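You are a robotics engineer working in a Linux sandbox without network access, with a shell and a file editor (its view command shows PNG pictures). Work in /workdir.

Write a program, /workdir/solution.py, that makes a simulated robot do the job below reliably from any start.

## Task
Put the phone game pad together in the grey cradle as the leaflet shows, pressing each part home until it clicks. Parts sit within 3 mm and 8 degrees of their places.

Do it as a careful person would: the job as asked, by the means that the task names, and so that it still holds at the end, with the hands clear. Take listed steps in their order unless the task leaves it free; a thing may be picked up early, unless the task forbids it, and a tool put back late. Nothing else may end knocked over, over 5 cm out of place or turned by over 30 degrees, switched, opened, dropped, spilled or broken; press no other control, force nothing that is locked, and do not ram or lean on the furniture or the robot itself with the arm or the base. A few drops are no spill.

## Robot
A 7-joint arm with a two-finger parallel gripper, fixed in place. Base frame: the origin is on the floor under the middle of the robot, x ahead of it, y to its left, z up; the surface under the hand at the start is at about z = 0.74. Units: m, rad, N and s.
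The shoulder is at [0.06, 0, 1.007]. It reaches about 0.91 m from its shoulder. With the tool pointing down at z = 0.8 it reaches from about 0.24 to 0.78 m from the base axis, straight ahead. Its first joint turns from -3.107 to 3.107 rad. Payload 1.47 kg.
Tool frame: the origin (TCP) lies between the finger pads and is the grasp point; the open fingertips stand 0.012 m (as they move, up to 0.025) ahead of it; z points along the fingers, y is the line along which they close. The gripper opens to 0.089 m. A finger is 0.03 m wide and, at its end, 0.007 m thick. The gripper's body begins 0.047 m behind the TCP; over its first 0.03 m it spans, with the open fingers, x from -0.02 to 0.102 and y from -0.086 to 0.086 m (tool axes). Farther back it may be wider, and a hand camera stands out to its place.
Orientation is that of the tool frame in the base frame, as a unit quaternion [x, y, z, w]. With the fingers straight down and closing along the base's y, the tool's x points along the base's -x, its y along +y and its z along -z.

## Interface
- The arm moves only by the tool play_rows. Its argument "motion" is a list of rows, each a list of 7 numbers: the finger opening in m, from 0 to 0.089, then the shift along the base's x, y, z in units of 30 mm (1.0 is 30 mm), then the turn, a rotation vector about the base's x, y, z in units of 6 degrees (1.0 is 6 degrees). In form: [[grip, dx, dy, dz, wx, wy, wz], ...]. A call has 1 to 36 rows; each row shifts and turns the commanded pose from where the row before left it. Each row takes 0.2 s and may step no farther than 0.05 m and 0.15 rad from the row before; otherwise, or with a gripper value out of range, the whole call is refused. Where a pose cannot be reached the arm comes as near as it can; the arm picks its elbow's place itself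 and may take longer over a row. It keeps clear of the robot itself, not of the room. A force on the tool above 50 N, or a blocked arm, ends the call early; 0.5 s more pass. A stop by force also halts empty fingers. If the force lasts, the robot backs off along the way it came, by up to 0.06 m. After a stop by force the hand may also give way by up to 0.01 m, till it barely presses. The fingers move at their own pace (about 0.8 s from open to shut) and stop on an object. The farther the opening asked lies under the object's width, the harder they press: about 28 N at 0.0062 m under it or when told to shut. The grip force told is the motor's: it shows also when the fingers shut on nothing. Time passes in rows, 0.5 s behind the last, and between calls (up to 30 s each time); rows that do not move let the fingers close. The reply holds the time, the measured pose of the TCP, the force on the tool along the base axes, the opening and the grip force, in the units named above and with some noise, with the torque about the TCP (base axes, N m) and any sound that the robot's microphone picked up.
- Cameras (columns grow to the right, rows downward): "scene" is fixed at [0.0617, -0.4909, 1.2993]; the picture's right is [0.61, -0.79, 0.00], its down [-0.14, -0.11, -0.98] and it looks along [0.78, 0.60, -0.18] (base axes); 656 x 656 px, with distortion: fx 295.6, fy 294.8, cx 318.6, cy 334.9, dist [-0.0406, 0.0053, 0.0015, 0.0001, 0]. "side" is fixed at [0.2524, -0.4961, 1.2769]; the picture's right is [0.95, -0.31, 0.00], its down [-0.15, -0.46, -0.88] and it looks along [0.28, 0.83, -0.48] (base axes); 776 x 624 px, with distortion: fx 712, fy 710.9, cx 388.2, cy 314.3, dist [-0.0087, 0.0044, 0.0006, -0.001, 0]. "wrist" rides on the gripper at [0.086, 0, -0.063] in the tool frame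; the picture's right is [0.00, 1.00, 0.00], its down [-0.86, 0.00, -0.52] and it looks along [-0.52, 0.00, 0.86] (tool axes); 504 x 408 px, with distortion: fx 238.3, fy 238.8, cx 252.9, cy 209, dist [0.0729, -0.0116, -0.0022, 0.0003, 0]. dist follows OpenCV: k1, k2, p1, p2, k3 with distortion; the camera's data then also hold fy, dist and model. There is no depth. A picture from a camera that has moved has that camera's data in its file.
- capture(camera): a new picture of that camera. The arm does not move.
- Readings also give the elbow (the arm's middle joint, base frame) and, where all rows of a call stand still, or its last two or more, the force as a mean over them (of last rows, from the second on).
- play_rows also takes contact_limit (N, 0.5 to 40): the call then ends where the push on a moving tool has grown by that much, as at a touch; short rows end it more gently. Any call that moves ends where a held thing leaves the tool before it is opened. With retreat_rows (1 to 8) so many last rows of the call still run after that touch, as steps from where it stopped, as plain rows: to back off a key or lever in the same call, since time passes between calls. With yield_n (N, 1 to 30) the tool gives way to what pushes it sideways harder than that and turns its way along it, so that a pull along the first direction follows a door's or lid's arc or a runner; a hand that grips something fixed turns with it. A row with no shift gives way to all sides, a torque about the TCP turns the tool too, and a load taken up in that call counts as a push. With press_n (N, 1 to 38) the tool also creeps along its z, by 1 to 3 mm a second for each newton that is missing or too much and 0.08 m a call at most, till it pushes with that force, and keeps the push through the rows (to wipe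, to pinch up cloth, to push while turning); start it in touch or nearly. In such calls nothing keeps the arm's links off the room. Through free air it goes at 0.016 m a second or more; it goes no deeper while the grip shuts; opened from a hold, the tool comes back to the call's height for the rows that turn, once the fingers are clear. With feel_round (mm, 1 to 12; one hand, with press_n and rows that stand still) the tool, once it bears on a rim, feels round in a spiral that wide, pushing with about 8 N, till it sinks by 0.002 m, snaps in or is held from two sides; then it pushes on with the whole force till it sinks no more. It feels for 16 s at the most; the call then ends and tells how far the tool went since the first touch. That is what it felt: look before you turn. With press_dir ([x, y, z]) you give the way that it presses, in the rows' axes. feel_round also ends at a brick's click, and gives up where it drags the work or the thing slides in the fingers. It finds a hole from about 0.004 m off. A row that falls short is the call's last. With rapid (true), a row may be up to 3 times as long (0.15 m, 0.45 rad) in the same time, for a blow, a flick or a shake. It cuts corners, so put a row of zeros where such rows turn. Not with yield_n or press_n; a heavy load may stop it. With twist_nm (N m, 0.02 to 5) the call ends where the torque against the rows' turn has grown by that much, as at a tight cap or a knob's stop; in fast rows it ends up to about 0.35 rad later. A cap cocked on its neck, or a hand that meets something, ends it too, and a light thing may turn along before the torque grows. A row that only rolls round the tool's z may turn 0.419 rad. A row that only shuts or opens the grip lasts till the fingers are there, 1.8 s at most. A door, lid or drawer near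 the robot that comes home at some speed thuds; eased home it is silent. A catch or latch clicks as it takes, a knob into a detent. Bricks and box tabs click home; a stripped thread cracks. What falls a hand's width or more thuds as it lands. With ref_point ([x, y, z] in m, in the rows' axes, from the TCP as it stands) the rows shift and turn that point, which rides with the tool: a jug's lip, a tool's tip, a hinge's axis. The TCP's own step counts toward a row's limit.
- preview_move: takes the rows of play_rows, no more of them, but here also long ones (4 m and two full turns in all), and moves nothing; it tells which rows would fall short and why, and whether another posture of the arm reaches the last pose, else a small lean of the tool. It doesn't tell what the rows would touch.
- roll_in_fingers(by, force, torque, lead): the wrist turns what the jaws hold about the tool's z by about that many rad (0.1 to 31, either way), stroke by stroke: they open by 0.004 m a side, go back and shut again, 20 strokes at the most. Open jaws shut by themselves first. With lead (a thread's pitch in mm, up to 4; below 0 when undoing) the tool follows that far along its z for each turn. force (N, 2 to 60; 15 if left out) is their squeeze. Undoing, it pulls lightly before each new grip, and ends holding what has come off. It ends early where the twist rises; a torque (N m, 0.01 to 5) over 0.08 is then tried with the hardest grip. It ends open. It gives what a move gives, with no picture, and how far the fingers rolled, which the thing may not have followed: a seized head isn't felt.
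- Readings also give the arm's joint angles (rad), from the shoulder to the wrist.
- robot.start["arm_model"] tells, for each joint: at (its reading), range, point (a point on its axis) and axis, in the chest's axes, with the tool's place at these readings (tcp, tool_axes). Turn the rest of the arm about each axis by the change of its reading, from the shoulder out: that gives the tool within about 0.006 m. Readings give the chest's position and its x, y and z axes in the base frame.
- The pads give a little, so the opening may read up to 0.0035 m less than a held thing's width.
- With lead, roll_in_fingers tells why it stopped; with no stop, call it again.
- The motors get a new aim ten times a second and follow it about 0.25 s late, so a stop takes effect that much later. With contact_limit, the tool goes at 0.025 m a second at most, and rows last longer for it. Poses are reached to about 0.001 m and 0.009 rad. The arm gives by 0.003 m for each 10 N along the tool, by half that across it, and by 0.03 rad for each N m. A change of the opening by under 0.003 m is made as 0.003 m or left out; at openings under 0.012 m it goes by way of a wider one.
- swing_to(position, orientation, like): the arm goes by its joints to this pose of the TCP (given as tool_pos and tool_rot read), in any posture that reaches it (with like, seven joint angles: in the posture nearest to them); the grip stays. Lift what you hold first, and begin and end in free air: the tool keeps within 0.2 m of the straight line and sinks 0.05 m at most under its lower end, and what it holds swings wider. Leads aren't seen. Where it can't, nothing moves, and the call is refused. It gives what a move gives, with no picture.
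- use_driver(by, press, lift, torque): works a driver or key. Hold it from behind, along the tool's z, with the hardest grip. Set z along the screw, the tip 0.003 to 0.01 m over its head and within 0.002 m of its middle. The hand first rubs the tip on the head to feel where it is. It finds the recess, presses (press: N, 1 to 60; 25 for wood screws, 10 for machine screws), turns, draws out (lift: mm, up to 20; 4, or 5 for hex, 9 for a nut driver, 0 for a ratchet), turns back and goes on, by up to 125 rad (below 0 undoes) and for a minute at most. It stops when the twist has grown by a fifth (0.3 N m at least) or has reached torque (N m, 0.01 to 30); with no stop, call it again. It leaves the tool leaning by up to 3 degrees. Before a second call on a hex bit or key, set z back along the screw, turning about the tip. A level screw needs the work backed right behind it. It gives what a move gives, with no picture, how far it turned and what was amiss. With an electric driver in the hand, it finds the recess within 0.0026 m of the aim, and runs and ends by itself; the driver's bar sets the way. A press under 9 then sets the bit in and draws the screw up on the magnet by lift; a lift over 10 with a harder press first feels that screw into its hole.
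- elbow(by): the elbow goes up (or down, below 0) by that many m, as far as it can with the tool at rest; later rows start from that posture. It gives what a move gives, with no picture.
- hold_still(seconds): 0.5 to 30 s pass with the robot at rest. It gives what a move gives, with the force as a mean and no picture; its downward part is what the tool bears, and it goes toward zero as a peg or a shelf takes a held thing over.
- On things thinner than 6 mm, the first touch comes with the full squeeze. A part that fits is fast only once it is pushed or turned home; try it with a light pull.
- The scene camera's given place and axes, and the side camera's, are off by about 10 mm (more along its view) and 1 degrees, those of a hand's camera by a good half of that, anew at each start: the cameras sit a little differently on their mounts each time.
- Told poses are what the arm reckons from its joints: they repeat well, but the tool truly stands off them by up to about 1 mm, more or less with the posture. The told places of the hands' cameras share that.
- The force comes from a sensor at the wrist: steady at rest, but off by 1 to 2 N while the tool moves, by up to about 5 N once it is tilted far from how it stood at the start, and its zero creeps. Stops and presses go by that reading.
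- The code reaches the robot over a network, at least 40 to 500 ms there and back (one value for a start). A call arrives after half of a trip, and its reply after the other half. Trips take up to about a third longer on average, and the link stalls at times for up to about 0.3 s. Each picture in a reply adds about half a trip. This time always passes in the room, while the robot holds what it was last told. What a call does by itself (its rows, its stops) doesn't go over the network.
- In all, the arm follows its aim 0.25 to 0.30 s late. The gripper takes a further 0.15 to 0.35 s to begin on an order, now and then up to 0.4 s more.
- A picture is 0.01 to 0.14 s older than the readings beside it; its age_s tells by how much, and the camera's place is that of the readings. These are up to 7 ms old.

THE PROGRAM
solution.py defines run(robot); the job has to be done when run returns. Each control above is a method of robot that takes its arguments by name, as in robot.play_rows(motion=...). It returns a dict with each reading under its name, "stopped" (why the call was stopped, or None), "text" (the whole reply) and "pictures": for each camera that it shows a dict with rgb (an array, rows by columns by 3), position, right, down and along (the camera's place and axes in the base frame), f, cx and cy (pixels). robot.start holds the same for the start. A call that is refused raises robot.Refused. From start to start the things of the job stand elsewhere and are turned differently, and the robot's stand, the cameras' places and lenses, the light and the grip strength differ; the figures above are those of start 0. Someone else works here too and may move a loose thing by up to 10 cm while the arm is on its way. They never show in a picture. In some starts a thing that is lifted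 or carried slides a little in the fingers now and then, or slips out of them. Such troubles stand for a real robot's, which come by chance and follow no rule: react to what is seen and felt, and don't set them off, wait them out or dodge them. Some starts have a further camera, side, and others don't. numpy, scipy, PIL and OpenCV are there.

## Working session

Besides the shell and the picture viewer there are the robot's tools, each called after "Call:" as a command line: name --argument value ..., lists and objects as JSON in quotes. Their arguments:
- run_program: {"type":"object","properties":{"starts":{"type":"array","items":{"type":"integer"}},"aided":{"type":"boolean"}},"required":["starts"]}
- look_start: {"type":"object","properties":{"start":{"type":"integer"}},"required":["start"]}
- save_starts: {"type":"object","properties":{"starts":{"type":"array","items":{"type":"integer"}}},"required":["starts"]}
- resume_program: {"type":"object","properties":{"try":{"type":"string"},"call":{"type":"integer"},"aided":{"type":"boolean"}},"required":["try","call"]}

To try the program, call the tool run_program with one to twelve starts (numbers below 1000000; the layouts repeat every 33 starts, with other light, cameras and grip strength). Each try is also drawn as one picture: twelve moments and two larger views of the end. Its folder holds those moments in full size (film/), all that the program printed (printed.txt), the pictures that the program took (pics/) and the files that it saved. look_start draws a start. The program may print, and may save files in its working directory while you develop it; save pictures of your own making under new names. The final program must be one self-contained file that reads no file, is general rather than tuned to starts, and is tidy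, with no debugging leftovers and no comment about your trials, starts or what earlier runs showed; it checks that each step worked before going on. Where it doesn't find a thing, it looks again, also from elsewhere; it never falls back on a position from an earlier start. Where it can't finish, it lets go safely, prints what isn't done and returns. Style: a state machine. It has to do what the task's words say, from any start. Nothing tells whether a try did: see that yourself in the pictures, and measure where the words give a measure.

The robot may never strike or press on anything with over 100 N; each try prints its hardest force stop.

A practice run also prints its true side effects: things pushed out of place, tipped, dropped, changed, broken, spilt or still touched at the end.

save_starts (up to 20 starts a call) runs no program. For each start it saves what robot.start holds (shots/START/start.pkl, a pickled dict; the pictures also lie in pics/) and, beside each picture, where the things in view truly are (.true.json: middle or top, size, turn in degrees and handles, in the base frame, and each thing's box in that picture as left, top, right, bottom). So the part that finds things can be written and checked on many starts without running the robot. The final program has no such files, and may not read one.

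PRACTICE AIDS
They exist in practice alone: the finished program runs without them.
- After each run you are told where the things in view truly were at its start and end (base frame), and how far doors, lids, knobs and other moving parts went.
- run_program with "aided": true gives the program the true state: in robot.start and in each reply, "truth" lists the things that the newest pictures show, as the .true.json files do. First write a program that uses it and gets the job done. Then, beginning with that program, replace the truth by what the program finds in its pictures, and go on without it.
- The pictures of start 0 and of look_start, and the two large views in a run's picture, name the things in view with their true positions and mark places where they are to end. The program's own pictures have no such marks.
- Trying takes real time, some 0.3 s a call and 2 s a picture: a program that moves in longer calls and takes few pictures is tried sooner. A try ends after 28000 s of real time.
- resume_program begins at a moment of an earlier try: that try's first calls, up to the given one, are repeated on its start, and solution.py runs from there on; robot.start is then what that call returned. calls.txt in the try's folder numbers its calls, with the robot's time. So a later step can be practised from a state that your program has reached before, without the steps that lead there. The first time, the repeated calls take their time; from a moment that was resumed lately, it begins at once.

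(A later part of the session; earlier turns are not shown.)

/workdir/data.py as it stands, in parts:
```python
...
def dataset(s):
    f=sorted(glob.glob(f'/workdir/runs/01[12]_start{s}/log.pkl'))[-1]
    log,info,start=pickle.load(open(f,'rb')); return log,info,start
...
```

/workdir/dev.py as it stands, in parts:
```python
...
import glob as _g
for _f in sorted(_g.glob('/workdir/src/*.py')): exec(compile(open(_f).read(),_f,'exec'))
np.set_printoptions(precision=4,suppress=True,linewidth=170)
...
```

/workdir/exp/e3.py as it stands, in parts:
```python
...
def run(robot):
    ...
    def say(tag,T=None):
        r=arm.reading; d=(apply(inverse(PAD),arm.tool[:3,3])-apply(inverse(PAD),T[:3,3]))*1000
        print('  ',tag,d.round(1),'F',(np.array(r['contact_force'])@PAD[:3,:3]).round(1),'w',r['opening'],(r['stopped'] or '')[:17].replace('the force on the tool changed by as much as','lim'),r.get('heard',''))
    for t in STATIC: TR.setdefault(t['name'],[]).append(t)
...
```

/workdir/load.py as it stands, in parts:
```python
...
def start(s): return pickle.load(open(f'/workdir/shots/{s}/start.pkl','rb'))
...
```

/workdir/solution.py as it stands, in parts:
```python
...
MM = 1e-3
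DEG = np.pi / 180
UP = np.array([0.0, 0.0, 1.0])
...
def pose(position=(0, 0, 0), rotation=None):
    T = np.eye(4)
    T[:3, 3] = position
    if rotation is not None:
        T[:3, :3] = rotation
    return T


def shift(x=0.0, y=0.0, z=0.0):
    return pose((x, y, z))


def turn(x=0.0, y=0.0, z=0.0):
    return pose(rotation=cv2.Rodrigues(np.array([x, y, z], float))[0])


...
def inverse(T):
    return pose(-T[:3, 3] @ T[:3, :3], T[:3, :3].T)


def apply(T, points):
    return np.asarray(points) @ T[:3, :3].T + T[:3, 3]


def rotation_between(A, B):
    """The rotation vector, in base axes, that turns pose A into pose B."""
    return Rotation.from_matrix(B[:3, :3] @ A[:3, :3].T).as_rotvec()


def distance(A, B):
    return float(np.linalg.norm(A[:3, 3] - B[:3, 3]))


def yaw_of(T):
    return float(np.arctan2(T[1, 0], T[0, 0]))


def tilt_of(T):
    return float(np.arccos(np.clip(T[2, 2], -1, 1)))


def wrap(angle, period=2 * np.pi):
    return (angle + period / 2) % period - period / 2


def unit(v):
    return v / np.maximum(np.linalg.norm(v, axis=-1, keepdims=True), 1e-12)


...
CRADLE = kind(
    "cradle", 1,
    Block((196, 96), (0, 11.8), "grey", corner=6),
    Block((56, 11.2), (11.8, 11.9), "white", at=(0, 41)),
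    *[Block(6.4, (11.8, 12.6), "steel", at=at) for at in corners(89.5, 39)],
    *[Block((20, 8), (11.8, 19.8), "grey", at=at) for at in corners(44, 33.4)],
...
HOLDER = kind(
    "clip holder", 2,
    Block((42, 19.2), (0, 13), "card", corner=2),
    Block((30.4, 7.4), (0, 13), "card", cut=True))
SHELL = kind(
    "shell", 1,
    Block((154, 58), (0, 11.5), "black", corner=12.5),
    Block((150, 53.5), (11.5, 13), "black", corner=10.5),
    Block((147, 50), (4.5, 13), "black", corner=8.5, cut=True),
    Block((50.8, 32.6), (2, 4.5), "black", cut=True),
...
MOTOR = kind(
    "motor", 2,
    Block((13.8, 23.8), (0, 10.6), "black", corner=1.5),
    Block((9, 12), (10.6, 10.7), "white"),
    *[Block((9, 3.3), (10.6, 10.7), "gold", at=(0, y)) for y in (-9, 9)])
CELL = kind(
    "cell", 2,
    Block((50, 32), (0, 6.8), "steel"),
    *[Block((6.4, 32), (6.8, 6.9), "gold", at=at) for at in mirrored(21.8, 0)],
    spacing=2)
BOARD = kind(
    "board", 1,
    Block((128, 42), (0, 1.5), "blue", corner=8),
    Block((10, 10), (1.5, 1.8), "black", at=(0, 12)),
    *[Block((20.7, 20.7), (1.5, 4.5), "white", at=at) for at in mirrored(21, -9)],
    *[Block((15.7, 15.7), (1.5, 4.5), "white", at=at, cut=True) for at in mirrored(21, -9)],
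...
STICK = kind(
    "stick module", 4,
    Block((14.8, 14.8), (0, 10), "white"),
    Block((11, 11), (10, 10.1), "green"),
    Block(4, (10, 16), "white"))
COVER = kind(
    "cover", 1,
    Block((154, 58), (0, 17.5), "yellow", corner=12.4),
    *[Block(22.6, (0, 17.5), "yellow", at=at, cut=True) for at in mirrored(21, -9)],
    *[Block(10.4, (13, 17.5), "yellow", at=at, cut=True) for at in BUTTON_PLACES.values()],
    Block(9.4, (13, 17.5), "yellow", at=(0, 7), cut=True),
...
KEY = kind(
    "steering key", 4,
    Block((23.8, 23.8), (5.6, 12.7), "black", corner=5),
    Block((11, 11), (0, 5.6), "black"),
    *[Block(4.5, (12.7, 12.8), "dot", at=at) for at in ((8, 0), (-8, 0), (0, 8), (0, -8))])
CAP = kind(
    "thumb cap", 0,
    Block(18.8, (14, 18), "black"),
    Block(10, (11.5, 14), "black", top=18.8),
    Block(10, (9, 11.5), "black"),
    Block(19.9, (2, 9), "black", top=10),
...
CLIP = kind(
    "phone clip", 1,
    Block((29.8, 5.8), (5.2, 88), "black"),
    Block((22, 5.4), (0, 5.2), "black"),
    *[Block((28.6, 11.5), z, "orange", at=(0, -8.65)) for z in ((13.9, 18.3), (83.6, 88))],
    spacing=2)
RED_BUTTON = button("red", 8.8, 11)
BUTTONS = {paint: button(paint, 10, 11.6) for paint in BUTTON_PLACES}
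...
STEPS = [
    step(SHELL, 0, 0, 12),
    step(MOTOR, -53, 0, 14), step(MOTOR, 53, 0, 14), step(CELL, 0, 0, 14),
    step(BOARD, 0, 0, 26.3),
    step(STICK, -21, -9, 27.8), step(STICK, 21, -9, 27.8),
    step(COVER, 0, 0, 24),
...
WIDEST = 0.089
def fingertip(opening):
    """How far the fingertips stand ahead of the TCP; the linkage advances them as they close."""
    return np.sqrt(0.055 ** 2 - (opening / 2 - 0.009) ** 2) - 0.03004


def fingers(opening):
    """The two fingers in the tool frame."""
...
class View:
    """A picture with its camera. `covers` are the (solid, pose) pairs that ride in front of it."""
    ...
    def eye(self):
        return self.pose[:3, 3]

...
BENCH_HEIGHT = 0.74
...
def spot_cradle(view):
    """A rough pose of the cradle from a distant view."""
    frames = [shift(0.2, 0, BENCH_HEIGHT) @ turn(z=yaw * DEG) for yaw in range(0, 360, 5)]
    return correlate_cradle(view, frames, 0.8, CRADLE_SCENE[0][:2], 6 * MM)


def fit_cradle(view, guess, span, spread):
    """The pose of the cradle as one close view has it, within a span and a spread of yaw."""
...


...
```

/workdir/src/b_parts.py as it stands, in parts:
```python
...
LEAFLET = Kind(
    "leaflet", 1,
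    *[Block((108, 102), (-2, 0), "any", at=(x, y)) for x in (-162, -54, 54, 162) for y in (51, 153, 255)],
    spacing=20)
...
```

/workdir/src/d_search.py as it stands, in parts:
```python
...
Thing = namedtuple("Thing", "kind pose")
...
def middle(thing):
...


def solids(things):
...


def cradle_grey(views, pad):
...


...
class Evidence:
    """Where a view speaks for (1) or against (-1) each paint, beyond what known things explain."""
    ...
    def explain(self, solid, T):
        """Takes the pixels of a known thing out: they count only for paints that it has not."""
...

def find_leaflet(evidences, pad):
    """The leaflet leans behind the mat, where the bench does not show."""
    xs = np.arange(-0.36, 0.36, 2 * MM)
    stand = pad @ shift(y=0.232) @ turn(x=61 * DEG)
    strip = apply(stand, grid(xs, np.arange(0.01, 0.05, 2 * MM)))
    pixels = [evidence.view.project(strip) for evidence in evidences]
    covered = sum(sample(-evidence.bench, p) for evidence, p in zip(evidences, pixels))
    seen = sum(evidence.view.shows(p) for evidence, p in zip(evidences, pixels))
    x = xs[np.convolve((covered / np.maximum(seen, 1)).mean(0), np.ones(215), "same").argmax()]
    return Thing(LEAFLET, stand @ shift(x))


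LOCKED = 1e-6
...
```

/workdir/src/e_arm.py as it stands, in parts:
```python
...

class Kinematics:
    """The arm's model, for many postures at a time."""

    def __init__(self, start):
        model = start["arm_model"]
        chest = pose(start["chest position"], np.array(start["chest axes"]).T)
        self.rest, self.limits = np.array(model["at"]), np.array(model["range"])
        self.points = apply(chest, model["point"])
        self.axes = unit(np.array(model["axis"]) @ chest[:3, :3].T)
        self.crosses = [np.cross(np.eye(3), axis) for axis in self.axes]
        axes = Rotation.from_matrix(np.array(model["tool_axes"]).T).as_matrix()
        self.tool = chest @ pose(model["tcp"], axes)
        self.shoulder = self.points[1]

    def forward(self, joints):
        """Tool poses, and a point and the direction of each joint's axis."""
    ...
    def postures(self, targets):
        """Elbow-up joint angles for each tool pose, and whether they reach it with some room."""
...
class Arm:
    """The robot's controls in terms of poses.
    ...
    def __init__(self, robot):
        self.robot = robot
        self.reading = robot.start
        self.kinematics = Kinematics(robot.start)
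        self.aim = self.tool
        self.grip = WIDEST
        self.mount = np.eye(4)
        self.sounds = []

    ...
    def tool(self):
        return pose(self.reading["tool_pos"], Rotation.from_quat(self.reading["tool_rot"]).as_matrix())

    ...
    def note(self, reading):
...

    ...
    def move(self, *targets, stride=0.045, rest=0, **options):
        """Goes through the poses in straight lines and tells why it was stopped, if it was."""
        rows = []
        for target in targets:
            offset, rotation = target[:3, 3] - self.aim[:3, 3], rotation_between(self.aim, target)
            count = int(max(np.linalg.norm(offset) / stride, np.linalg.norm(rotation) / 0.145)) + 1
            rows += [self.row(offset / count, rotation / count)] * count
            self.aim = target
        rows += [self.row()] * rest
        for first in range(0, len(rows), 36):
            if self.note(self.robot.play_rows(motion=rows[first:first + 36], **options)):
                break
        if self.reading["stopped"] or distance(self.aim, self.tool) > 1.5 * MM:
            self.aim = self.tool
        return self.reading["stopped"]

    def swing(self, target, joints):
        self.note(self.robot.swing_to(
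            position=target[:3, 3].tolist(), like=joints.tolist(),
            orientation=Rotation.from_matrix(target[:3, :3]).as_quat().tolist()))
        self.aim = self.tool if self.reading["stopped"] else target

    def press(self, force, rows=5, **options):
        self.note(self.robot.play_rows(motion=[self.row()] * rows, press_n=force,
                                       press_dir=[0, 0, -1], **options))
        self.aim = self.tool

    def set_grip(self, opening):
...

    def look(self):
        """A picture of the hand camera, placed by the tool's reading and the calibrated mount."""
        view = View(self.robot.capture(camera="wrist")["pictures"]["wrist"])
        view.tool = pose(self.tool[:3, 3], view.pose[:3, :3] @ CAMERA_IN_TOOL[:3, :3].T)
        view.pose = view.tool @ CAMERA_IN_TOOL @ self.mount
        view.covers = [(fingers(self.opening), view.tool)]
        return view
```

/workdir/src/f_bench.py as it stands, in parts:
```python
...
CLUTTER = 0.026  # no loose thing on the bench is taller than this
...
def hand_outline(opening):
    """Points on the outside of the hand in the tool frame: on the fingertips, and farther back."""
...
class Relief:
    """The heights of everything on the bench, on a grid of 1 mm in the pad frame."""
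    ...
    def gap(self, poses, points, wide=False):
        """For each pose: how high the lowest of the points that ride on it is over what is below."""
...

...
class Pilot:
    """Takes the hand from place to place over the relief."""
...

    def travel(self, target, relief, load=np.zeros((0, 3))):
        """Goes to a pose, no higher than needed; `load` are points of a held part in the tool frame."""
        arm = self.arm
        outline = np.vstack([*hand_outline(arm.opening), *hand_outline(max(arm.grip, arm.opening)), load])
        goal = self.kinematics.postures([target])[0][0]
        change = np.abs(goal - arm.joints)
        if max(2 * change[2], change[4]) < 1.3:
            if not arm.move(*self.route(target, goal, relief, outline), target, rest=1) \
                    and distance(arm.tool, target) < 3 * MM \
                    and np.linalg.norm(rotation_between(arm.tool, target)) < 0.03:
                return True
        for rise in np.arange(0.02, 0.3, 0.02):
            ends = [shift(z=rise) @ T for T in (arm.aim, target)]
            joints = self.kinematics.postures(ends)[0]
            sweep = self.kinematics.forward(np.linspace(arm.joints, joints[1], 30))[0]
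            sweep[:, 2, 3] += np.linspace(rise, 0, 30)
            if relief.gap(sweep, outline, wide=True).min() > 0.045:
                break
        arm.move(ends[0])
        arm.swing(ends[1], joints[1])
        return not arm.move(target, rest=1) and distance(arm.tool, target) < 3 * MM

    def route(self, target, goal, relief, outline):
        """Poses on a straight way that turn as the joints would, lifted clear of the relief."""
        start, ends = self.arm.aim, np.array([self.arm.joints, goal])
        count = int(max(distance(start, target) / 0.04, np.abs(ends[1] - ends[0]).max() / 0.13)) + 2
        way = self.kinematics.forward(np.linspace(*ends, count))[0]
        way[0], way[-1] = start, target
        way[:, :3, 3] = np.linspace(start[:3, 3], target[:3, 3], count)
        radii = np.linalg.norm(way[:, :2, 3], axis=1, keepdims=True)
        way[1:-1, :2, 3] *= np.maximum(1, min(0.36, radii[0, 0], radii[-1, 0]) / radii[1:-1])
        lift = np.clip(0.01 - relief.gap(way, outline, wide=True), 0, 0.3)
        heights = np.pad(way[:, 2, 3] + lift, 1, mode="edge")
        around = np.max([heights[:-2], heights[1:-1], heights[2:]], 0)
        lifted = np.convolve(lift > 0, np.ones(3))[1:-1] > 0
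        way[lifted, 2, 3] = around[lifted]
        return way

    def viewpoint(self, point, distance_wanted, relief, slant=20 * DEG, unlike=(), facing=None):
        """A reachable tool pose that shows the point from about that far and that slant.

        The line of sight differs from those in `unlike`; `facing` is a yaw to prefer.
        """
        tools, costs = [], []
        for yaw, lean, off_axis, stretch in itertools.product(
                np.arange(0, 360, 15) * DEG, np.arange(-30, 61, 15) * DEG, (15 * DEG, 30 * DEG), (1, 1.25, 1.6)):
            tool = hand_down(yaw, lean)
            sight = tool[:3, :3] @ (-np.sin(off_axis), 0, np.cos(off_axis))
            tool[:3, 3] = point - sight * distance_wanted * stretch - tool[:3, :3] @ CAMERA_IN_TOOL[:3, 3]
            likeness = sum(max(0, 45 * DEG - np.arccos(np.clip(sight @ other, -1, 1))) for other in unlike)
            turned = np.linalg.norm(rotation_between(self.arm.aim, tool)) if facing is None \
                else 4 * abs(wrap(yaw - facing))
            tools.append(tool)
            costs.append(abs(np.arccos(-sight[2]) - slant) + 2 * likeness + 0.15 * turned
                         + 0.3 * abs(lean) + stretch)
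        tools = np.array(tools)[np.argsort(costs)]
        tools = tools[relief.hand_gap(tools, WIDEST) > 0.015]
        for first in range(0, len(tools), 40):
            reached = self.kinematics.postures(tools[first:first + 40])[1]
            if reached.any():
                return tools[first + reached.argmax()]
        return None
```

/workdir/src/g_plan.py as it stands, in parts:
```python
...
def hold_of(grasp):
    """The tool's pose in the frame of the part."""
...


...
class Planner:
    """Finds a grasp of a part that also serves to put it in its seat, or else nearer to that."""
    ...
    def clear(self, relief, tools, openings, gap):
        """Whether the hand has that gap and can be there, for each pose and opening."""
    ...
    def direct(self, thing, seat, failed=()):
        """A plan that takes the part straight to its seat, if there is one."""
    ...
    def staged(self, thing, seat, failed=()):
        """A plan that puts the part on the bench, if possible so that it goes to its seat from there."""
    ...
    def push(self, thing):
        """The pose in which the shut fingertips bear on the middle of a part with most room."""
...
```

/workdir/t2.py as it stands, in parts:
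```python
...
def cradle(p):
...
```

```bash
cd /workdir && python - <<'E'
s=open('/workdir/src/f_bench.py').read()
a=s.index("    def travel(self, target"); b=s.index("    def route(self")
s=s[:a]+'''    def travel(self, target, relief, load=np.zeros((0, 3))):
        """Goes to a pose, no higher than needed; `load` are points of a held part in the tool frame."""
        arm = self.arm
        outline = np.vstack([*hand_outline(arm.opening), *hand_outline(max(arm.grip, arm.opening)), load])
        goal = self.kinematics.postures([target])[0][0]
        change = np.abs(goal - arm.joints)
        if max(2 * change[2], change[4]) < 1.3:
            arm.go(*self.route(target, goal, relief, outline), target, rest=1)
        if not arm.is_at(target):
            self.swing(target, relief, outline)
            arm.go(target, rest=1)
        if not arm.is_at(target):
            raise Setback("the arm fell short")

    def swing(self, target, relief, outline):
        """Changes the arm's posture by its joints, in a few strokes, ending above the target."""
        arm = self.arm
        for rise in np.arange(0.02, 0.3, 0.02):
            joints = np.linspace(arm.joints, self.kinematics.postures([shift(z=rise) @ target])[0][0], 25)
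            sweep = self.kinematics.forward(joints)[0]
            sweep[:, 2, 3] += np.linspace(rise, 0, 25)
            if relief.gap(sweep, outline, wide=True).min() > 0.03:
                break
        arm.go(shift(z=rise) @ arm.aim)
        stroke = 24 // min(4, 1 + int(np.ptp(joints, axis=0).max() / 1.8))
        for k in range(stroke, 25, stroke):
            arm.swing(sweep[k], joints[k])

'''+s[b:]
s=s.replace('''                return tools[first + reached.argmax()]
        return None
''','''                return tools[first + reached.argmax()]
        raise Setback("the camera cannot get there")
''')
s=s.replace("def viewpoint(self, point, distance_wanted, relief, slant=20 * DEG, unlike=(), facing=None):","def viewpoint(self, point, reach, slant, relief, unlike=(), facing=None):").replace("sight * distance_wanted * stretch","sight * reach * stretch")
s=s.replace("+ 0.3 * abs(lean) + stretch)","+ 0.3 * abs(lean) + stretch + abs(off_axis - aside))").replace("unlike=(), facing=None):","unlike=(), facing=None, aside=22.5 * DEG):")
s=s.replace("The line of sight differs from those in `unlike`; `facing` is a yaw to prefer.","The line of sight differs from those in `unlike`; `facing` is a yaw to prefer, and `aside`\n        an angle between the line of sight and the fingers.")
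open('/workdir/src/f_bench.py','w').write(s)

s=open('/workdir/src/e_arm.py').read()
s=s.replace('''class Kinematics:''','''class Setback(Exception):
    """Something did not go as planned."""


class Kinematics:''')
a=s.index("    def swing(self, target, joints):"); b=s.index("    def press(self")
s=s[:a]+'''    def go(self, *targets, **options):
        """A move that nothing is expected to stop."""
        if self.move(*targets, **options):
            raise Setback(self.reading["stopped"])

    def is_at(self, target):
        return distance(self.tool, target) < 3 * MM and np.linalg.norm(rotation_between(self.tool, target)) < 0.03

    def swing(self, target, joints):
        stopped = self.note(self.robot.swing_to(
            position=target[:3, 3].tolist(), like=joints.tolist(),
            orientation=Rotation.from_matrix(target[:3, :3]).as_quat().tolist()))
        self.aim = self.tool if stopped else target
        if stopped:
            raise Setback(stopped)

'''+s[b:]
open('/workdir/src/e_arm.py','w').write(s)

s=open('/workdir/src/d_search.py').read()
s=s.replace('''    stand = pad @ shift(y=0.232) @ turn(x=61 * DEG)
''','''    stand = pad @ LEAFLET_STAND
''').replace('''def find_leaflet(''','''LEAFLET_STAND = shift(y=0.232) @ turn(x=61 * DEG)


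def find_leaflet(''')
s+='''

def level_sigma(kind, T, spread):
    """The freedom of a part that can only slide and turn on what it lies on."""
    return [spread, spread, LOCKED, LOCKED, LOCKED, 0.03 if kind.turns or tilt_of(T) > 1 else LOCKED]


def settle(kind, T, views, bench, covers):
    """Fits a part anew at the height of the floor that it seems to lie on."""
    heights = apply(T, kind.solid.hull)[:, 2] - bench
    drop = min(kind.floors - heights.min(), key=abs)
    if abs(drop) > 1.5 * MM:
        return T
    return fit(kind.solid, shift(z=drop) @ T, views, level_sigma(kind, T, MM), reaches=(2, 1.5), covers=covers).pose
'''
open('/workdir/src/d_search.py','w').write(s)
E
cat > src/h_job.py <<'E'


# ---------------------------------------------------------------- the job

# Views of the cradle for the calibration: yaw against the pad frame and slant in degrees, distance
CALIBRATION_VIEWS = [(180, 10, 0.16), (180, 62, 0.17), (240, 35, 0.17), (120, 62, 0.17),
                     (60, 62, 0.17), (0, 10, 0.16), (0, 62, 0.17), (-60, 35, 0.17)]
BENCH_AREA = (-0.44, 0.42), (-0.32, 0.27)
SEARCH_ORDER = [SHELL, COVER, BOARD, CELL, CLIP, KEY, STICK, CAP, MOTOR, HOLDER, RED_BUTTON, *BUTTONS.values()]
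PARENTS = {MOTOR: SHELL, CELL: SHELL, BOARD: SHELL, COVER: SHELL, STICK: BOARD, SHELL: CRADLE}
HOVER = 22 * MM
MOST_SETBACKS = 10


class State(Enum):
    CALIBRATE = auto()
    SURVEY = auto()
    LOCATE = auto()
    PICK = auto()
    CARRY = auto()
    SET_DOWN = auto()
    SEAT = auto()
    INSPECT = auto()
    PRESS = auto()
    ADVANCE = auto()
    RECOVER = auto()
    FINISH = auto()
    DONE = auto()


class Job:
    """The state machine. Each state is a method that does its work and gives the next state."""

    def __init__(self, robot):
        self.robot = robot
        self.arm = Arm(robot)
        self.pilot = Pilot(self.arm)
        self.pad = self.grey = None
        self.fixtures, self.seated, self.loose = [], [], []
        self.surveys = 0
        self.begin_step()

    def begin_step(self):
        self.part = None    # the part for this step, where it was last seen
        self.plan = None
        self.hold = None    # the tool's pose in the frame of the part, while it is held
        self.failed = []    # tool poses of grasps that came to nothing
        self.setbacks = self.misses = 0

    def run(self):
        state = State.CALIBRATE
        while state is not State.DONE:
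            try:
                state = getattr(self, state.name.lower())()
            except (Setback, self.robot.Refused) as setback:
                print(f"{state.name.lower()} ({self.kind.name}): {setback}")
                self.setbacks += 1
                state = State.RECOVER if self.setbacks <= MOST_SETBACKS + 2 else State.DONE
        left = [step.kind.name for step in STEPS[len(self.seated):]]
        print("Not done: " + ", ".join(left) if left else "The game pad is put together.")

    # ---- what is known

    @property
    def step(self):
        return STEPS[min(len(self.seated), len(STEPS) - 1)]

    @property
    def kind(self):
        return self.step.kind

    @property
    def others(self):
        return self.fixtures + self.seated + self.loose

    @property
    def assembly(self):
        """The pad frame as the shell has it, which has a little play in the cradle."""
        return self.seated[0].pose @ inverse(STEPS[0].seat) if self.seated else self.pad

    @property
    def seat_pose(self):
        return self.assembly @ self.step.seat

    @property
    def latched(self):
        return self.arm.sounds[-1:] == ["snap"]

    def holding(self):
        return self.hold is not None and self.arm.opening > self.plan.grasp.width - 4.5 * MM

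    def airspace(self):
        lying = [self.part] if self.part and self.hold is None else []
        return Relief(self.pad, self.others + lying, CLUTTER)

    def planner(self):
        return Planner(self.arm.kinematics, self.pad, self.others)

    # ---- looking

    def see(self, point, reach, slant, **wishes):
        relief = self.airspace()
        self.arm.grip = WIDEST
        self.pilot.travel(self.pilot.viewpoint(point, reach, slant * DEG, relief, **wishes), relief)
        return self.arm.look()

    def place_cradle(self, pad, doubt=0.0):
        """Takes this for the pad frame; the leaflet stands somewhere behind it."""
        self.pad = pad
        self.fixtures = [Thing(CRADLE, pad)] + [Thing(LEAFLET, pad @ shift(x, -doubt) @ LEAFLET_STAND)
                                                for x in (-0.09, 0.09)]

    def measure(self, place):
        """The part as two close views show it near a place on what it lies on."""
        solid, covers = self.kind.solid, solids(self.others)
        centre, reach = place + UP * min(0.012, solid.centre[2]), 0.13 + solid.radius / 2
        views = [self.see(centre, reach, 20)]
        views.append(self.see(centre, reach, 45, unlike=[unit(centre - views[0].eye)]))
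        found = refine(self.kind, place, [Evidence(view, self.grey, self.others) for view in views], covers)
        if found.support < 0.8:
            self.part = None
            raise Setback("it is not where it was expected")
        return Thing(self.kind, settle(self.kind, found.pose, views, self.pad[2, 3], covers))

    def sight_seat(self, view, covers):
        """The seat as this view has it, which cancels the arm's own error."""
        sigma = [MM, MM, LOCKED, LOCKED, LOCKED, 0.005]
        drift = fit(CRADLE.solid, self.pad, [view], sigma, covers=covers + solids(self.seated)).pose @ inverse(self.pad)
        for parent in self.seated:
            if parent.kind is PARENTS.get(self.kind, COVER):
                rest = solids(thing for thing in self.seated if thing is not parent)
                found = fit(parent.kind.solid, drift @ parent.pose, [view], np.multiply(sigma, 0.4),
                            reaches=(2, 1.5), covers=covers + rest + solids(self.fixtures[:1]))
                drift = found.pose @ inverse(parent.pose)
        return drift @ self.seat_pose

    # ---- the states

    def calibrate(self):
        """Finds the cradle from afar, then works out the hand camera's mount from views of it."""
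        cameras = sorted(self.robot.start["pictures"])
        camera = cameras[self.setbacks % len(cameras)]
        self.place_cradle(spot_cradle(View(self.robot.capture(camera=camera)["pictures"][camera])).pose, 0.04)
        self.arm.mount = np.eye(4)
        views = [self.see(self.pad[:3, 3], 0.26, 15, facing=yaw_of(self.pad) + np.pi)]
        seen = [fit_cradle(views[0], self.pad, 0.07, 6 * DEG)]
        if seen[0].support < 0.3:
            raise Setback("the cradle was not found")
        self.place_cradle(shift(*seen[0].pose[:2, 3], BENCH_HEIGHT) @ turn(z=yaw_of(seen[0].pose)))
        for yaw, slant, reach in CALIBRATION_VIEWS:
            views.append(self.see(self.pad[:3, 3] + 0.012 * UP, reach, slant, facing=yaw_of(self.pad) + yaw * DEG))
            seen.append(fit_cradle(views[-1], self.pad, 0.03, 3 * DEG))
        self.arm.mount, pad, error = calibrate(views, [found.pose for found in seen])
        if error > 0.5:
            raise Setback("the views of the cradle disagree")
        self.place_cradle(pad)
        for view in views:
            view.pose = view.pose @ self.arm.mount
        self.grey = cradle_grey(views, pad)
        return State.SURVEY

    def survey(self):
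        """Looks over the whole bench, each time from other places, and finds all loose parts."""
        self.part, self.loose = None, []
        stagger = 0.03 * (0, 1, -1)[self.surveys % 3]
        self.surveys += 1
        xs = np.linspace(0.33, -0.33, 4) + stagger
        views = [self.see(apply(self.pad, (x, y - stagger / 2, 0)), 0.25, 15, aside=30 * DEG)
                 for y, row in ((0.17, xs), (0, xs[::-1]), (-0.18, xs)) for x in row]
        evidences = [Evidence(view, self.grey, self.fixtures[:1] + self.seated) for view in views]
        self.fixtures[1:] = [find_leaflet(evidences, self.pad)]
        wanted = sorted([step.kind for step in STEPS[len(self.seated):]] + [HOLDER], key=SEARCH_ORDER.index)
        last = self.fixtures[1]
        for kind in wanted:
            for evidence in evidences:
                evidence.explain(last.kind.solid, last.pose)
            last = Thing(kind, find(kind, evidences, self.pad, BENCH_AREA).pose)
            self.loose.append(last)
        return State.LOCATE

    def locate(self):
        """Measures the part for this step from close by and plans how to take it."""
        if self.part is None:
            self.part = self.loose.pop([thing.kind for thing in self.loose].index(self.kind))
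        x, y, _ = apply(inverse(self.pad), middle(self.part))
        in_cradle = abs(x) < 0.098 and abs(y) < 0.048
        floor = apply(self.part.pose, self.kind.solid.hull)[:, 2].min() if in_cradle else self.pad[2, 3]
        self.part = self.measure(np.r_[middle(self.part)[:2], floor])
        planner = self.planner()
        self.plan = planner.direct(self.part, self.seat_pose, self.failed) \
            or planner.staged(self.part, self.seat_pose, self.failed)
        if self.plan is None:
            raise Setback("there is no way to take it")
        return State.PICK

    def pick(self):
        """Goes above the part, makes sure that it is still there, and takes it."""
        arm, grasp, solid = self.arm, self.plan.grasp, self.kind.solid
        arm.grip = min(WIDEST, grasp.opening + 0.025)
        self.pilot.travel(shift(z=0.03) @ grasp.tool, self.airspace())
        view = arm.look()
        found = fit(solid, self.part.pose, [view], level_sigma(self.kind, self.part.pose, MM),
                    covers=solids(self.others))
        if found.support < 0.2 or distance(found.pose, self.part.pose) > 2.5 * MM:
            raise Setback("it has moved")
        target = found.pose @ inverse(self.part.pose) @ grasp.tool
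        self.part = Thing(self.kind, found.pose)
        self.failed.append(grasp.tool)
        arm.set_grip(grasp.opening)
        arm.move(shift(z=0.012) @ target, contact_limit=8)
        if not arm.reading["stopped"]:
            arm.move(target, stride=0.004, contact_limit=4, rest=1)
        if distance(arm.tool, target) > 2.5 * MM:
            arm.go(shift(z=0.03) @ arm.aim)
            raise Setback("the fingers met something")
        arm.set_grip(0)
        if not -4.5 * MM < arm.opening - grasp.width < 2 * MM:
            self.let_go(max(arm.opening, grasp.width))
            raise Setback("the fingers did not close on it")
        error = inverse(target) @ arm.tool
        self.hold = hold_of(grasp) @ shift(error[0, 3], 0, error[2, 3])
        arm.look()
        return State.CARRY

    def let_go(self, width):
        self.hold = None
        self.arm.set_grip(width + 3 * MM)
        self.arm.go(shift(z=0.035) @ self.arm.aim)

    def carry(self):
        """Takes the part above its goal and looks how it now sits in the fingers."""
        arm, solid = self.arm, self.kind.solid
        self.pilot.travel(shift(z=HOVER) @ self.plan.goal @ self.hold, self.airspace(),
                          apply(inverse(self.hold), solid.hull))
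        view = arm.look()
        if not self.holding():
            raise Setback("it slipped out of the fingers")
        expected = view.tool @ inverse(self.hold)
        found = fit(solid, expected, [view], level_sigma(self.kind, expected, MM))
        self.hold = inverse(found.pose) @ view.tool
        if not self.plan.home:
            return State.SET_DOWN
        way_round = pose(rotation=(inverse(self.seat_pose) @ self.plan.goal)[:3, :3])
        self.socket = self.sight_seat(view, [(solid, found.pose)]) @ way_round
        return State.SEAT

    def set_down(self):
        """Lowers the part until it touches the bench and lets it go there."""
        arm = self.arm
        arm.move(shift(z=-0.004) @ self.plan.goal @ self.hold, stride=0.003, contact_limit=2)
        self.part = Thing(self.kind, arm.tool @ inverse(self.hold))
        self.let_go(self.plan.grasp.width + SPARE - 3 * MM)
        return State.LOCATE

    def push_home(self, forces):
        for force in forces:
            if not self.latched:
                self.arm.press(force, yield_n=1.5)

    def seat(self):
        """Lowers the part into its seat and presses it until it clicks."""
        arm, kind = self.arm, self.kind
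        target = self.socket @ self.hold
        arm.sounds.clear()
        arm.go(shift(z=HOVER - 2 * MM) @ target)
        arm.move(shift(z=-0.004) @ target, stride=0.002, contact_limit=2)
        clicks = kind is not SHELL and not kind.drop
        if self.misses:
            arm.press(10, feel_round=2.5)
        self.push_home((5, 10, 16, 24, 32) if clicks else (4,))
        if not self.holding():
            raise Setback("it slipped out of the fingers")
        short = arm.tool[2, 3] - target[2, 3]
        if not self.latched and (clicks or short > kind.drop + 2 * MM):
            self.misses += 1
            arm.go(shift(z=HOVER) @ target)
            raise Setback("it did not go in")
        self.part = Thing(kind, arm.tool @ inverse(self.hold))
        self.let_go(self.plan.grasp.width)
        return State.ADVANCE if self.latched else State.INSPECT

    def inspect(self):
        """Looks at a part that was let go without a click."""
        self.part = self.measure(self.seat_pose[:3, 3])
        offset = inverse(self.seat_pose) @ self.part.pose
        askew = wrap(yaw_of(offset), 2 * np.pi / self.kind.turns) if self.kind.turns else 0
        if np.linalg.norm(offset[:2, 3]) > 2 * MM or offset[2, 3] > (2 if self.kind is SHELL else 5) * MM \
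                or tilt_of(offset) > 8 * DEG or abs(askew) > 5 * DEG:
            raise Setback("it does not lie in its seat")
        return State.ADVANCE if self.kind is SHELL else State.PRESS

    def press(self):
        """Presses a part that lies in its seat home with the shut fingertips."""
        arm = self.arm
        target = self.planner().push(Thing(self.kind, self.seat_pose))
        arm.grip = 0
        self.pilot.travel(shift(z=HOVER) @ target, self.airspace())
        arm.move(shift(z=-0.008) @ target, stride=0.002, contact_limit=2)
        self.push_home((10, 16, 24, 32))
        arm.go(shift(z=0.03) @ target)
        if not self.latched:
            raise Setback("it did not click")
        return State.ADVANCE

    def advance(self):
        """Books the part as seated and turns to the next step."""
        home = self.seat_pose
        if self.kind is SHELL:
            home = shift(*self.part.pose[:2, 3], home[2, 3]) @ turn(z=yaw_of(self.part.pose))
        self.seated.append(Thing(self.kind, home))
        self.begin_step()
        return State.LOCATE if len(self.seated) < len(STEPS) else State.FINISH

    def recover(self):
        """Chooses where to take up the work again after a setback."""
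        if self.hold is not None and not self.holding():
            self.part = self.hold = None
        if self.setbacks > MOST_SETBACKS:
            return State.FINISH
        if self.grey is None:
            return State.CALIBRATE
        if self.hold is not None:
            return State.CARRY
        return State.LOCATE if self.part else State.SURVEY

    def finish(self):
        """Puts down whatever is still held and takes the hand clear."""
        arm = self.arm
        if self.holding():
            arm.move(shift(z=-0.15) @ arm.aim, stride=0.005, contact_limit=2)
            self.let_go(self.plan.grasp.width)
        arm.move(shift(z=0.08) @ arm.aim)
        return State.DONE


def run(robot):
    Job(robot).run()
E
cat > exp/log.py <<'E'


# ---- dev tail: logs calls, pictures and fits
import pickle, time, traceback, zlib
_LOG=[]; _TR=[]
def _t(*a): _TR.append(f'[{_R.n} t{_R.last["t"]:.0f}] '+' '.join(str(x) for x in a))
class _Proxy:
    def __init__(s,r): s.r=r; s.start=r.start; s.Refused=r.Refused; s.n=0; s.last=r.start
    def __getattr__(s,name):
        f=getattr(s.r,name)
        def call(**k):
            r=f(**k); s.n+=1; s.last=r
            e={kk:v for kk,v in r.items() if kk not in('pictures','text')}
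            pic=r['pictures'].get(k.get('camera')) if name=='capture' else None
            _LOG.append(dict(n=s.n,name=name,args={kk:(v if kk!='motion' else len(v)) for kk,v in k.items()},reply=e,pic=pic,state=_J.state,step=len(_J.seated),mount=_J.arm.mount))
            if name=='swing_to': _t('  swing',np.round(k['like'],1),'held' if _J.hold is not None else '')
            if _J.state in('seat','press','set_down') or r['stopped'] or r.get('heard') or (_J.state=='pick' and name=='play_rows'):
                d=''
                if _J.state in('seat','press') and _J.plan is not None:
                    tool=pose(r['tool_pos'],Rotation.from_quat(r['tool_rot']).as_matrix())
                    ref=_J.socket@_J.hold if _J.state=='seat' and _J.hold is not None else _J.seat_pose
                    d=((tool[:3,3]-ref[:3,3])@_J.pad[:3,:3]*1000).round(1)
                _t('   ',{kk:v for kk,v in k.items() if kk not in('motion','press_dir','position','orientation','like')},d,'F',(np.array(r['contact_force'])@(_J.pad if _J.pad is not None else np.eye(4))[:3,:3]).round(1),'w',r['opening'],(r['stopped'] or '')[:60].replace('the force on the tool changed by as much as','lim'),r.get('heard',''))
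            return r
        return call
def _P(T): 
    L=inverse(_J.pad)@T; return f'{(L[:3,3]*1000).round(1)} y{yaw_of(L)/DEG:.1f} t{tilt_of(L)/DEG:.1f}'
def _wrap_state(name):
    f=getattr(Job,name)
    def g(self):
        self.state=name; t0=time.process_time(); _t(name.upper(),len(self.seated),self.kind.name)
        _SN.append((_R.n,name,pickle.dumps(_snap(self))))
        try: return f(self)
        except Exception as e:
            _t('  !!',repr(e)[:150]); raise
        finally:
            if name=='calibrate' and self.grey is not None: _t('  pad',self.pad[:3,3].round(4),round(yaw_of(self.pad)/DEG,2),'mount',(self.arm.mount[:3,3]*1000).round(1))
            if name=='survey':
                for t in self.loose: _t('    ',t.kind.name,_P(t.pose))
            if name=='locate' and self.plan and self.part:
                g_=self.plan.grasp; H=hold_of(g_); T2=self.plan.goal@H
                _t('  at',_P(self.part.pose),'plan','home' if self.plan.home else 'BENCH '+_P(self.plan.goal),f'w{g_.width*1000:.0f}/{g_.opening*1000:.0f} l{g_.lean/DEG:.0f}>{np.arctan2(-T2[2,0],-T2[2,2])/DEG:.0f}',(apply(H,(0,0,fingertip(g_.width)))*1000).round(1),f'cpu{time.process_time()-t0:.0f}')
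    setattr(Job,name,g)
_KINDS={k.name:k for k in [*SEARCH_ORDER,CRADLE,LEAFLET]}; _SN=[]
def _snap(J):
    def enc(v):
        if isinstance(v,Thing): return ('T',v.kind.name,v.pose)
        if isinstance(v,Plan): return ('P',{n:np.array(v.grasp[n]) for n in GRASP.names},v.goal,v.home)
        if isinstance(v,View): return None
        if isinstance(v,list): return [enc(x) for x in v if not isinstance(x,View)]
        return v
    return {k:enc(v) for k,v in J.__dict__.items() if k not in('robot','arm','pilot')},{k:v for k,v in J.arm.__dict__.items() if k not in('robot','reading','kinematics')}
def _unsnap(J,data):
    def dec(v):
        if isinstance(v,tuple) and v and isinstance(v[0],str) and v[0]=='T': return Thing(_KINDS[v[1]],v[2])
        if isinstance(v,tuple) and v and isinstance(v[0],str) and v[0]=='P':
            g=np.zeros(1,GRASP)
            for n in v[1]: g[n]=v[1][n]
            return Plan(g.view(np.recarray)[0],*v[2:])
        if isinstance(v,list): return [dec(x) for x in v]
        return v
    a,b=pickle.loads(data); J.__dict__.update({k:dec(v) for k,v in a.items()}); J.arm.__dict__.update(b)
for _s in State:
    if _s is not State.DONE: _wrap_state(_s.name.lower())
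_fit=fit; _refine=refine; _find=find; _depth=[0]
def fit(solid,guess,views,*a,**k):
    f=_fit(solid,guess,views,*a,**k)
    if not _depth[0] and _J.state not in('calibrate',):
        c=solid.centre; name=[n for n,kk in _KINDS.items() if kk.solid is solid]
        _t('    fit',name,((apply(f.pose,c)-apply(guess,c))@_J.pad[:3,:3]*1000).round(2),(rotation_between(guess,f.pose)@_J.pad[:3,:3]/DEG).round(1),round(f.support,2))
    return f
def refine(*a,**k):
    _depth[0]+=1
    try: f=_refine(*a,**k)
    finally: _depth[0]-=1
    _t('    refine',_P(f.pose),round(f.support,2)); return f
def find(kind,*a,**k):
    m=_find(kind,*a,**k); _t('    find',kind.name,round(m.share,2)); return m
def run(robot):
    global _R,_J
    _R=_Proxy(robot); _J=Job(_R); _J.state=''
    try:
        if 'RESUME' in globals():
            import base64
            _unsnap(_J,zlib.decompress(base64.b64decode(RESUME))); _R.n=RESUME_N; _J.run(State[RESUME_STATE.upper()])
        else: _J.run()
    except Exception: print(traceback.format_exc()[-1200:])
    finally:
        print('calls',_R.n,'t',round(_R.last['t']),'cpu',round(time.process_time()))
        open('trace.txt','w').write('\n'.join(_TR)+'\n')
        pickle.dump((_LOG,_SN,{k:v for k,v in robot.start.items() if k!='pictures'}),open('log.pkl','wb'))
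E
sed -i 's/    def run(self):\n        state = State.CALIBRATE//' src/h_job.py
python - <<'E'
s=open('/workdir/src/h_job.py').read()
s=s.replace("    def run(self):\n        state = State.CALIBRATE\n","    def run(self, state=State.CALIBRATE):\n")
open('/workdir/src/h_job.py','w').write(s)
E
cat > mk.py <<'E'
"""dev: python mk.py [final] [resume RUN CALL] [exp/file.py ...] [NAME=value ...] -> solution.py"""
import sys,glob,pickle,zlib,base64
a=sys.argv[1:]
s=''.join(open(f).read() for f in sorted(glob.glob('/workdir/src/*.py')))
if 'final' not in a:
    s+=open('/workdir/exp/log.py').read()
    if 'resume' in a:
        run,call=a[a.index('resume')+1:][:2]
        d=glob.glob(f'/workdir/runs/{run}*')[0]; log,sn,st=pickle.load(open(d+'/log.pkl','rb'))
        n,name,data=[x for x in sn if x[0]==int(call)][-1]
        s+=f'\nRESUME={base64.b64encode(zlib.compress(data))!r}\nRESUME_N={n}\nRESUME_STATE={name!r}\n'; print(d,n,name)
    s+='\n'+''.join(x+'\n' for x in a if '=' in x)+''.join(open(x).read() for x in a if x.endswith('.py'))
compile(s,'solution.py','exec'); open('/workdir/solution.py','w').write(s)
E
python mk.py && python -m pyflakes solution.py 2>&1 | head; df -h /workdir | tail -1; du -sh runs
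```

```text
python3.13: No module named pyflakes
/dev/vda        252G  2.3G   79G   3% /
677M	runs
```

Call:
run_program --starts '[3,29,16]' --aided true

```text
start 3: the program crashed; ended at 46 s after 26 calls; force stops 0; side effects: none; picture: runs/013_start3/film.png
truly, at the start (base frame, m): pad shell middle [0.671, 0.005, 0.754], turned -102.0 degrees; pouch cell middle [0.59, -0.248, 0.756], turned -86.0 degrees; rumble motor middle [0.46, -0.074, 0.745], turned 79.0 degrees; rumble motor middle [0.439, 0.014, 0.745], turned -33.0 degrees; pad circuit board middle [0.693, 0.207, 0.754], turned -86.0 degrees; stick module middle [0.542, -0.188, 0.752], turned -106.0 degrees; stick module middle [0.385, -0.179, 0.748], turned 109.0 degrees; pad cover middle [0.686, -0.216, 0.753], turned -81.0 degrees; steering key middle [0.416, 0.114, 0.746], turned -124.0 degrees; red button middle [0.633, -0.343, 0.745], turned -173.0 degrees; orange button middle [0.376, 0.215, 0.746], turned -180.0 degrees; teal button middle [0.396, 0.279, 0.746], turned -59.0 degrees; purple button middle [0.609, 0.237, 0.75], turned 177.0 degrees; white button middle [0.49, -0.012, 0.746], turned 48.0 degrees; thumb cap middle [0.483, 0.32, 0.752], turned -177.0 degrees; thumb cap middle [0.587, 0.129, 0.749], turned -179.0 degrees
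truly, at the end (base frame, m): pad shell middle [0.671, 0.005, 0.754], turned -102.0 degrees; pouch cell middle [0.59, -0.248, 0.756], turned -86.0 degrees; rumble motor middle [0.46, -0.074, 0.745], turned 79.0 degrees; rumble motor middle [0.439, 0.014, 0.745], turned -33.0 degrees; pad circuit board middle [0.693, 0.207, 0.754], turned -86.0 degrees; stick module middle [0.542, -0.188, 0.752], turned -106.0 degrees; stick module middle [0.385, -0.179, 0.748], turned 109.0 degrees; pad cover middle [0.686, -0.216, 0.753], turned -81.0 degrees; steering key middle [0.416, 0.114, 0.746], turned -124.0 degrees; red button middle [0.633, -0.343, 0.745], turned -173.0 degrees; orange button middle [0.376, 0.215, 0.746], turned -180.0 degrees; teal button middle [0.396, 0.279, 0.746], turned -59.0 degrees; purple button middle [0.609, 0.237, 0.75], turned 177.0 degrees; white button middle [0.49, -0.012, 0.746], turned 48.0 degrees; thumb cap middle [0.483, 0.32, 0.752], turned -177.0 degrees; thumb cap middle [0.587, 0.129, 0.749], turned -179.0 degrees
Traceback (most recent call last):
  File "solution.py", line 1770, in run
    else: _J.run()
          ~~~~~~^^
  File "solution.py", line 1401, in run
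    state = getattr(self, state.name.lower())()
  File "solution.py", line 1721, in g
    if name=='calibrate' and self.grey is not None: _t('  pad',self.pad[:3,3].round(4),round(yaw_of(self.pad)/DEG,2),'mount',(self.arm.mount[:3,3]*1000).round(1))
                                                    ~~^^^^^^^^^^^^^^^^^^^^^^^^^^^^^^^^^^^^^^^^^^^^^^^^^^^^^^^^^^^^^^^^^^^^^^^^^^^^^^^^^^^^^^^^^^^^^^^^^^^^^^^^^^^^
  File "solution.py", line 1690, in _t
    def _t(*a): _TR.append(f'[{_R.n} t{_R.last["t"]:.0f}] '+' '.join(str(x) for x in a))
                                       ~~~~~~~^^^^^
KeyError: 't'

Traceback (most recent call last):
  File "solution.py", line 1773, in run
    print('calls',_R.n,'t',round(_R.last['t']),'cpu',round(time.process_time()))
                                 ~~~~~~~^^^^^
KeyError: 't'

start 29: the program crashed; ended at 52 s after 24 calls; force stops 0; side effects: none; picture: runs/013_start29/film.png
truly, at the start (base frame, m): pad shell middle [0.685, 0.061, 0.754], turned -158.0 degrees; pouch cell middle [0.59, -0.248, 0.756], turned -86.0 degrees; rumble motor middle [0.35, -0.166, 0.745], turned 156.0 degrees; rumble motor middle [0.423, -0.265, 0.745], turned 140.0 degrees; pad circuit board middle [0.7, 0.205, 0.754], turned -87.0 degrees; stick module middle [0.363, -0.096, 0.748], turned 107.0 degrees; stick module middle [0.58, -0.164, 0.752], turned 130.0 degrees; pad cover middle [0.712, -0.101, 0.753], turned -77.0 degrees; steering key middle [0.455, 0.04, 0.746], turned -123.0 degrees; red button middle [0.647, -0.343, 0.745], turned 130.0 degrees; orange button middle [0.654, 0.362, 0.746], turned -165.0 degrees; teal button middle [0.335, 0.252, 0.746], turned -119.0 degrees; purple button middle [0.696,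 0.348, 0.746], turned 109.0 degrees; white button middle [0.452, 0.121, 0.746], turned -71.0 degrees; thumb cap middle [0.595, 0.256, 0.753], turned -97.0 degrees; thumb cap middle [0.443, 0.215, 0.749], turned -81.0 degrees
truly, at the end (base frame, m): pad shell middle [0.685, 0.061, 0.754], turned -158.0 degrees; pouch cell middle [0.59, -0.248, 0.756], turned -86.0 degrees; rumble motor middle [0.35, -0.166, 0.745], turned 156.0 degrees; rumble motor middle [0.423, -0.265, 0.745], turned 140.0 degrees; pad circuit board middle [0.7, 0.205, 0.754], turned -87.0 degrees; stick module middle [0.363, -0.096, 0.748], turned 107.0 degrees; stick module middle [0.58, -0.164, 0.752], turned 130.0 degrees; pad cover middle [0.712, -0.101, 0.753], turned -77.0 degrees; steering key middle [0.455, 0.04, 0.746], turned -123.0 degrees; red button middle [0.647, -0.343, 0.745], turned 130.0 degrees; orange button middle [0.654, 0.362, 0.746], turned -165.0 degrees; teal button middle [0.335, 0.252, 0.746], turned -119.0 degrees; purple button middle [0.696, 0.348, 0.746], turned 109.0 degrees; white button middle [0.452, 0.121, 0.746], turned -71.0 degrees; thumb cap middle [0.595, 0.256, 0.753], turned -97.0 degrees; thumb cap middle [0.443, 0.215, 0.749], turned -81.0 degrees
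Traceback (most recent call last):
  File "solution.py", line 1770, in run
    else: _J.run()
          ~~~~~~^^
  File "solution.py", line 1401, in run
    state = getattr(self, state.name.lower())()
  File "solution.py", line 1721, in g
    if name=='calibrate' and self.grey is not None: _t('  pad',self.pad[:3,3].round(4),round(yaw_of(self.pad)/DEG,2),'mount',(self.arm.mount[:3,3]*1000).round(1))
                                                    ~~^^^^^^^^^^^^^^^^^^^^^^^^^^^^^^^^^^^^^^^^^^^^^^^^^^^^^^^^^^^^^^^^^^^^^^^^^^^^^^^^^^^^^^^^^^^^^^^^^^^^^^^^^^^^
  File "solution.py", line 1690, in _t
    def _t(*a): _TR.append(f'[{_R.n} t{_R.last["t"]:.0f}] '+' '.join(str(x) for x in a))
                                       ~~~~~~~^^^^^
KeyError: 't'

Traceback (most recent call last):
  File "solution.py", line 1773, in run
    print('calls',_R.n,'t',round(_R.last['t']),'cpu',round(time.process_time()))
                                 ~~~~~~~^^^^^
KeyError: 't'

start 16: the program crashed; ended at 54 s after 24 calls; force stops 0; side effects: none; picture: runs/013_start16/film.png
truly, at the start (base frame, m): pad shell middle [0.713, 0.034, 0.754], turned -93.0 degrees; pouch cell middle [0.526, -0.234, 0.756], turned -69.0 degrees; rumble motor middle [0.617, -0.005, 0.745], turned 5.0 degrees; rumble motor middle [0.328, -0.217, 0.745], turned 153.0 degrees; pad circuit board middle [0.715, 0.209, 0.754], turned -88.0 degrees; stick module middle [0.623, 0.105, 0.748], turned 61.0 degrees; stick module middle [0.398, -0.047, 0.748], turned 25.0 degrees; pad cover middle [0.71, -0.154, 0.753], turned -89.0 degrees; steering key middle [0.37, 0.185, 0.746], turned 70.0 degrees; red button middle [0.476, -0.365, 0.745], turned 41.0 degrees; orange button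 middle [0.541, 0.413, 0.746], turned 100.0 degrees; teal button middle [0.475, 0.153, 0.745], turned -94.0 degrees; purple button middle [0.456, -0.063, 0.746], turned 68.0 degrees; white button middle [0.51, 0.369, 0.746], turned -175.0 degrees; thumb cap middle [0.484, 0.036, 0.749], turned 81.0 degrees; thumb cap middle [0.437, 0.276, 0.749], turned 23.0 degrees
truly, at the end (base frame, m): pad shell middle [0.713, 0.034, 0.754], turned -93.0 degrees; pouch cell middle [0.526, -0.234, 0.756], turned -69.0 degrees; rumble motor middle [0.617, -0.005, 0.745], turned 5.0 degrees; rumble motor middle [0.328, -0.217, 0.745], turned 153.0 degrees; pad circuit board middle [0.715, 0.209, 0.754], turned -88.0 degrees; stick module middle [0.623, 0.105, 0.748], turned 61.0 degrees; stick module middle [0.398, -0.047, 0.748], turned 25.0 degrees; pad cover middle [0.71, -0.154, 0.753], turned -89.0 degrees; steering key middle [0.37, 0.185, 0.746], turned 70.0 degrees; red button middle [0.476, -0.365, 0.745], turned 41.0 degrees; orange button middle [0.541, 0.413, 0.746], turned 100.0 degrees; teal button middle [0.475, 0.153, 0.745], turned -94.0 degrees; purple button middle [0.456, -0.063, 0.746], turned 68.0 degrees; white button middle [0.51, 0.369, 0.746], turned -175.0 degrees; thumb cap middle [0.484, 0.036, 0.749], turned 81.0 degrees; thumb cap middle [0.437, 0.276, 0.749], turned 23.0 degrees
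Traceback (most recent call last):
  File "solution.py", line 1770, in run
    else: _J.run()
          ~~~~~~^^
  File "solution.py", line 1401, in run
    state = getattr(self, state.name.lower())()
  File "solution.py", line 1721, in g
    if name=='calibrate' and self.grey is not None: _t('  pad',self.pad[:3,3].round(4),round(yaw_of(self.pad)/DEG,2),'mount',(self.arm.mount[:3,3]*1000).round(1))
                                                    ~~^^^^^^^^^^^^^^^^^^^^^^^^^^^^^^^^^^^^^^^^^^^^^^^^^^^^^^^^^^^^^^^^^^^^^^^^^^^^^^^^^^^^^^^^^^^^^^^^^^^^^^^^^^^^
  File "solution.py", line 1690, in _t
    def _t(*a): _TR.append(f'[{_R.n} t{_R.last["t"]:.0f}] '+' '.join(str(x) for x in a))
                                       ~~~~~~~^^^^^
KeyError: 't'

Traceback (most recent call last):
  File "solution.py", line 1773, in run
    print('calls',_R.n,'t',round(_R.last['t']),'cpu',round(time.process_time()))
                                 ~~~~~~~^^^^^
KeyError: 't'
```

```bash
cd /workdir && python - <<'E'
s=open('exp/log.py').read()
s=s.replace("s.n+=1; s.last=r","s.n+=1; s.last=r if 't' in r else s.last").replace("or r['stopped'] or r.get('heard') or (_J.state=='pick' and name=='play_rows'):","or r.get('stopped') or r.get('heard') or (_J.state=='pick' and name=='play_rows'):")
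s=s.replace("            if _J.state in('seat','press','set_down') or","            if name=='capture':\n                if r.get('heard'): _t('    heard in capture',r['heard'])\n            elif _J.state in('seat','press','set_down') or")
open('exp/log.py','w').write(s)
E
python mk.py
```

```text
(no output)
```

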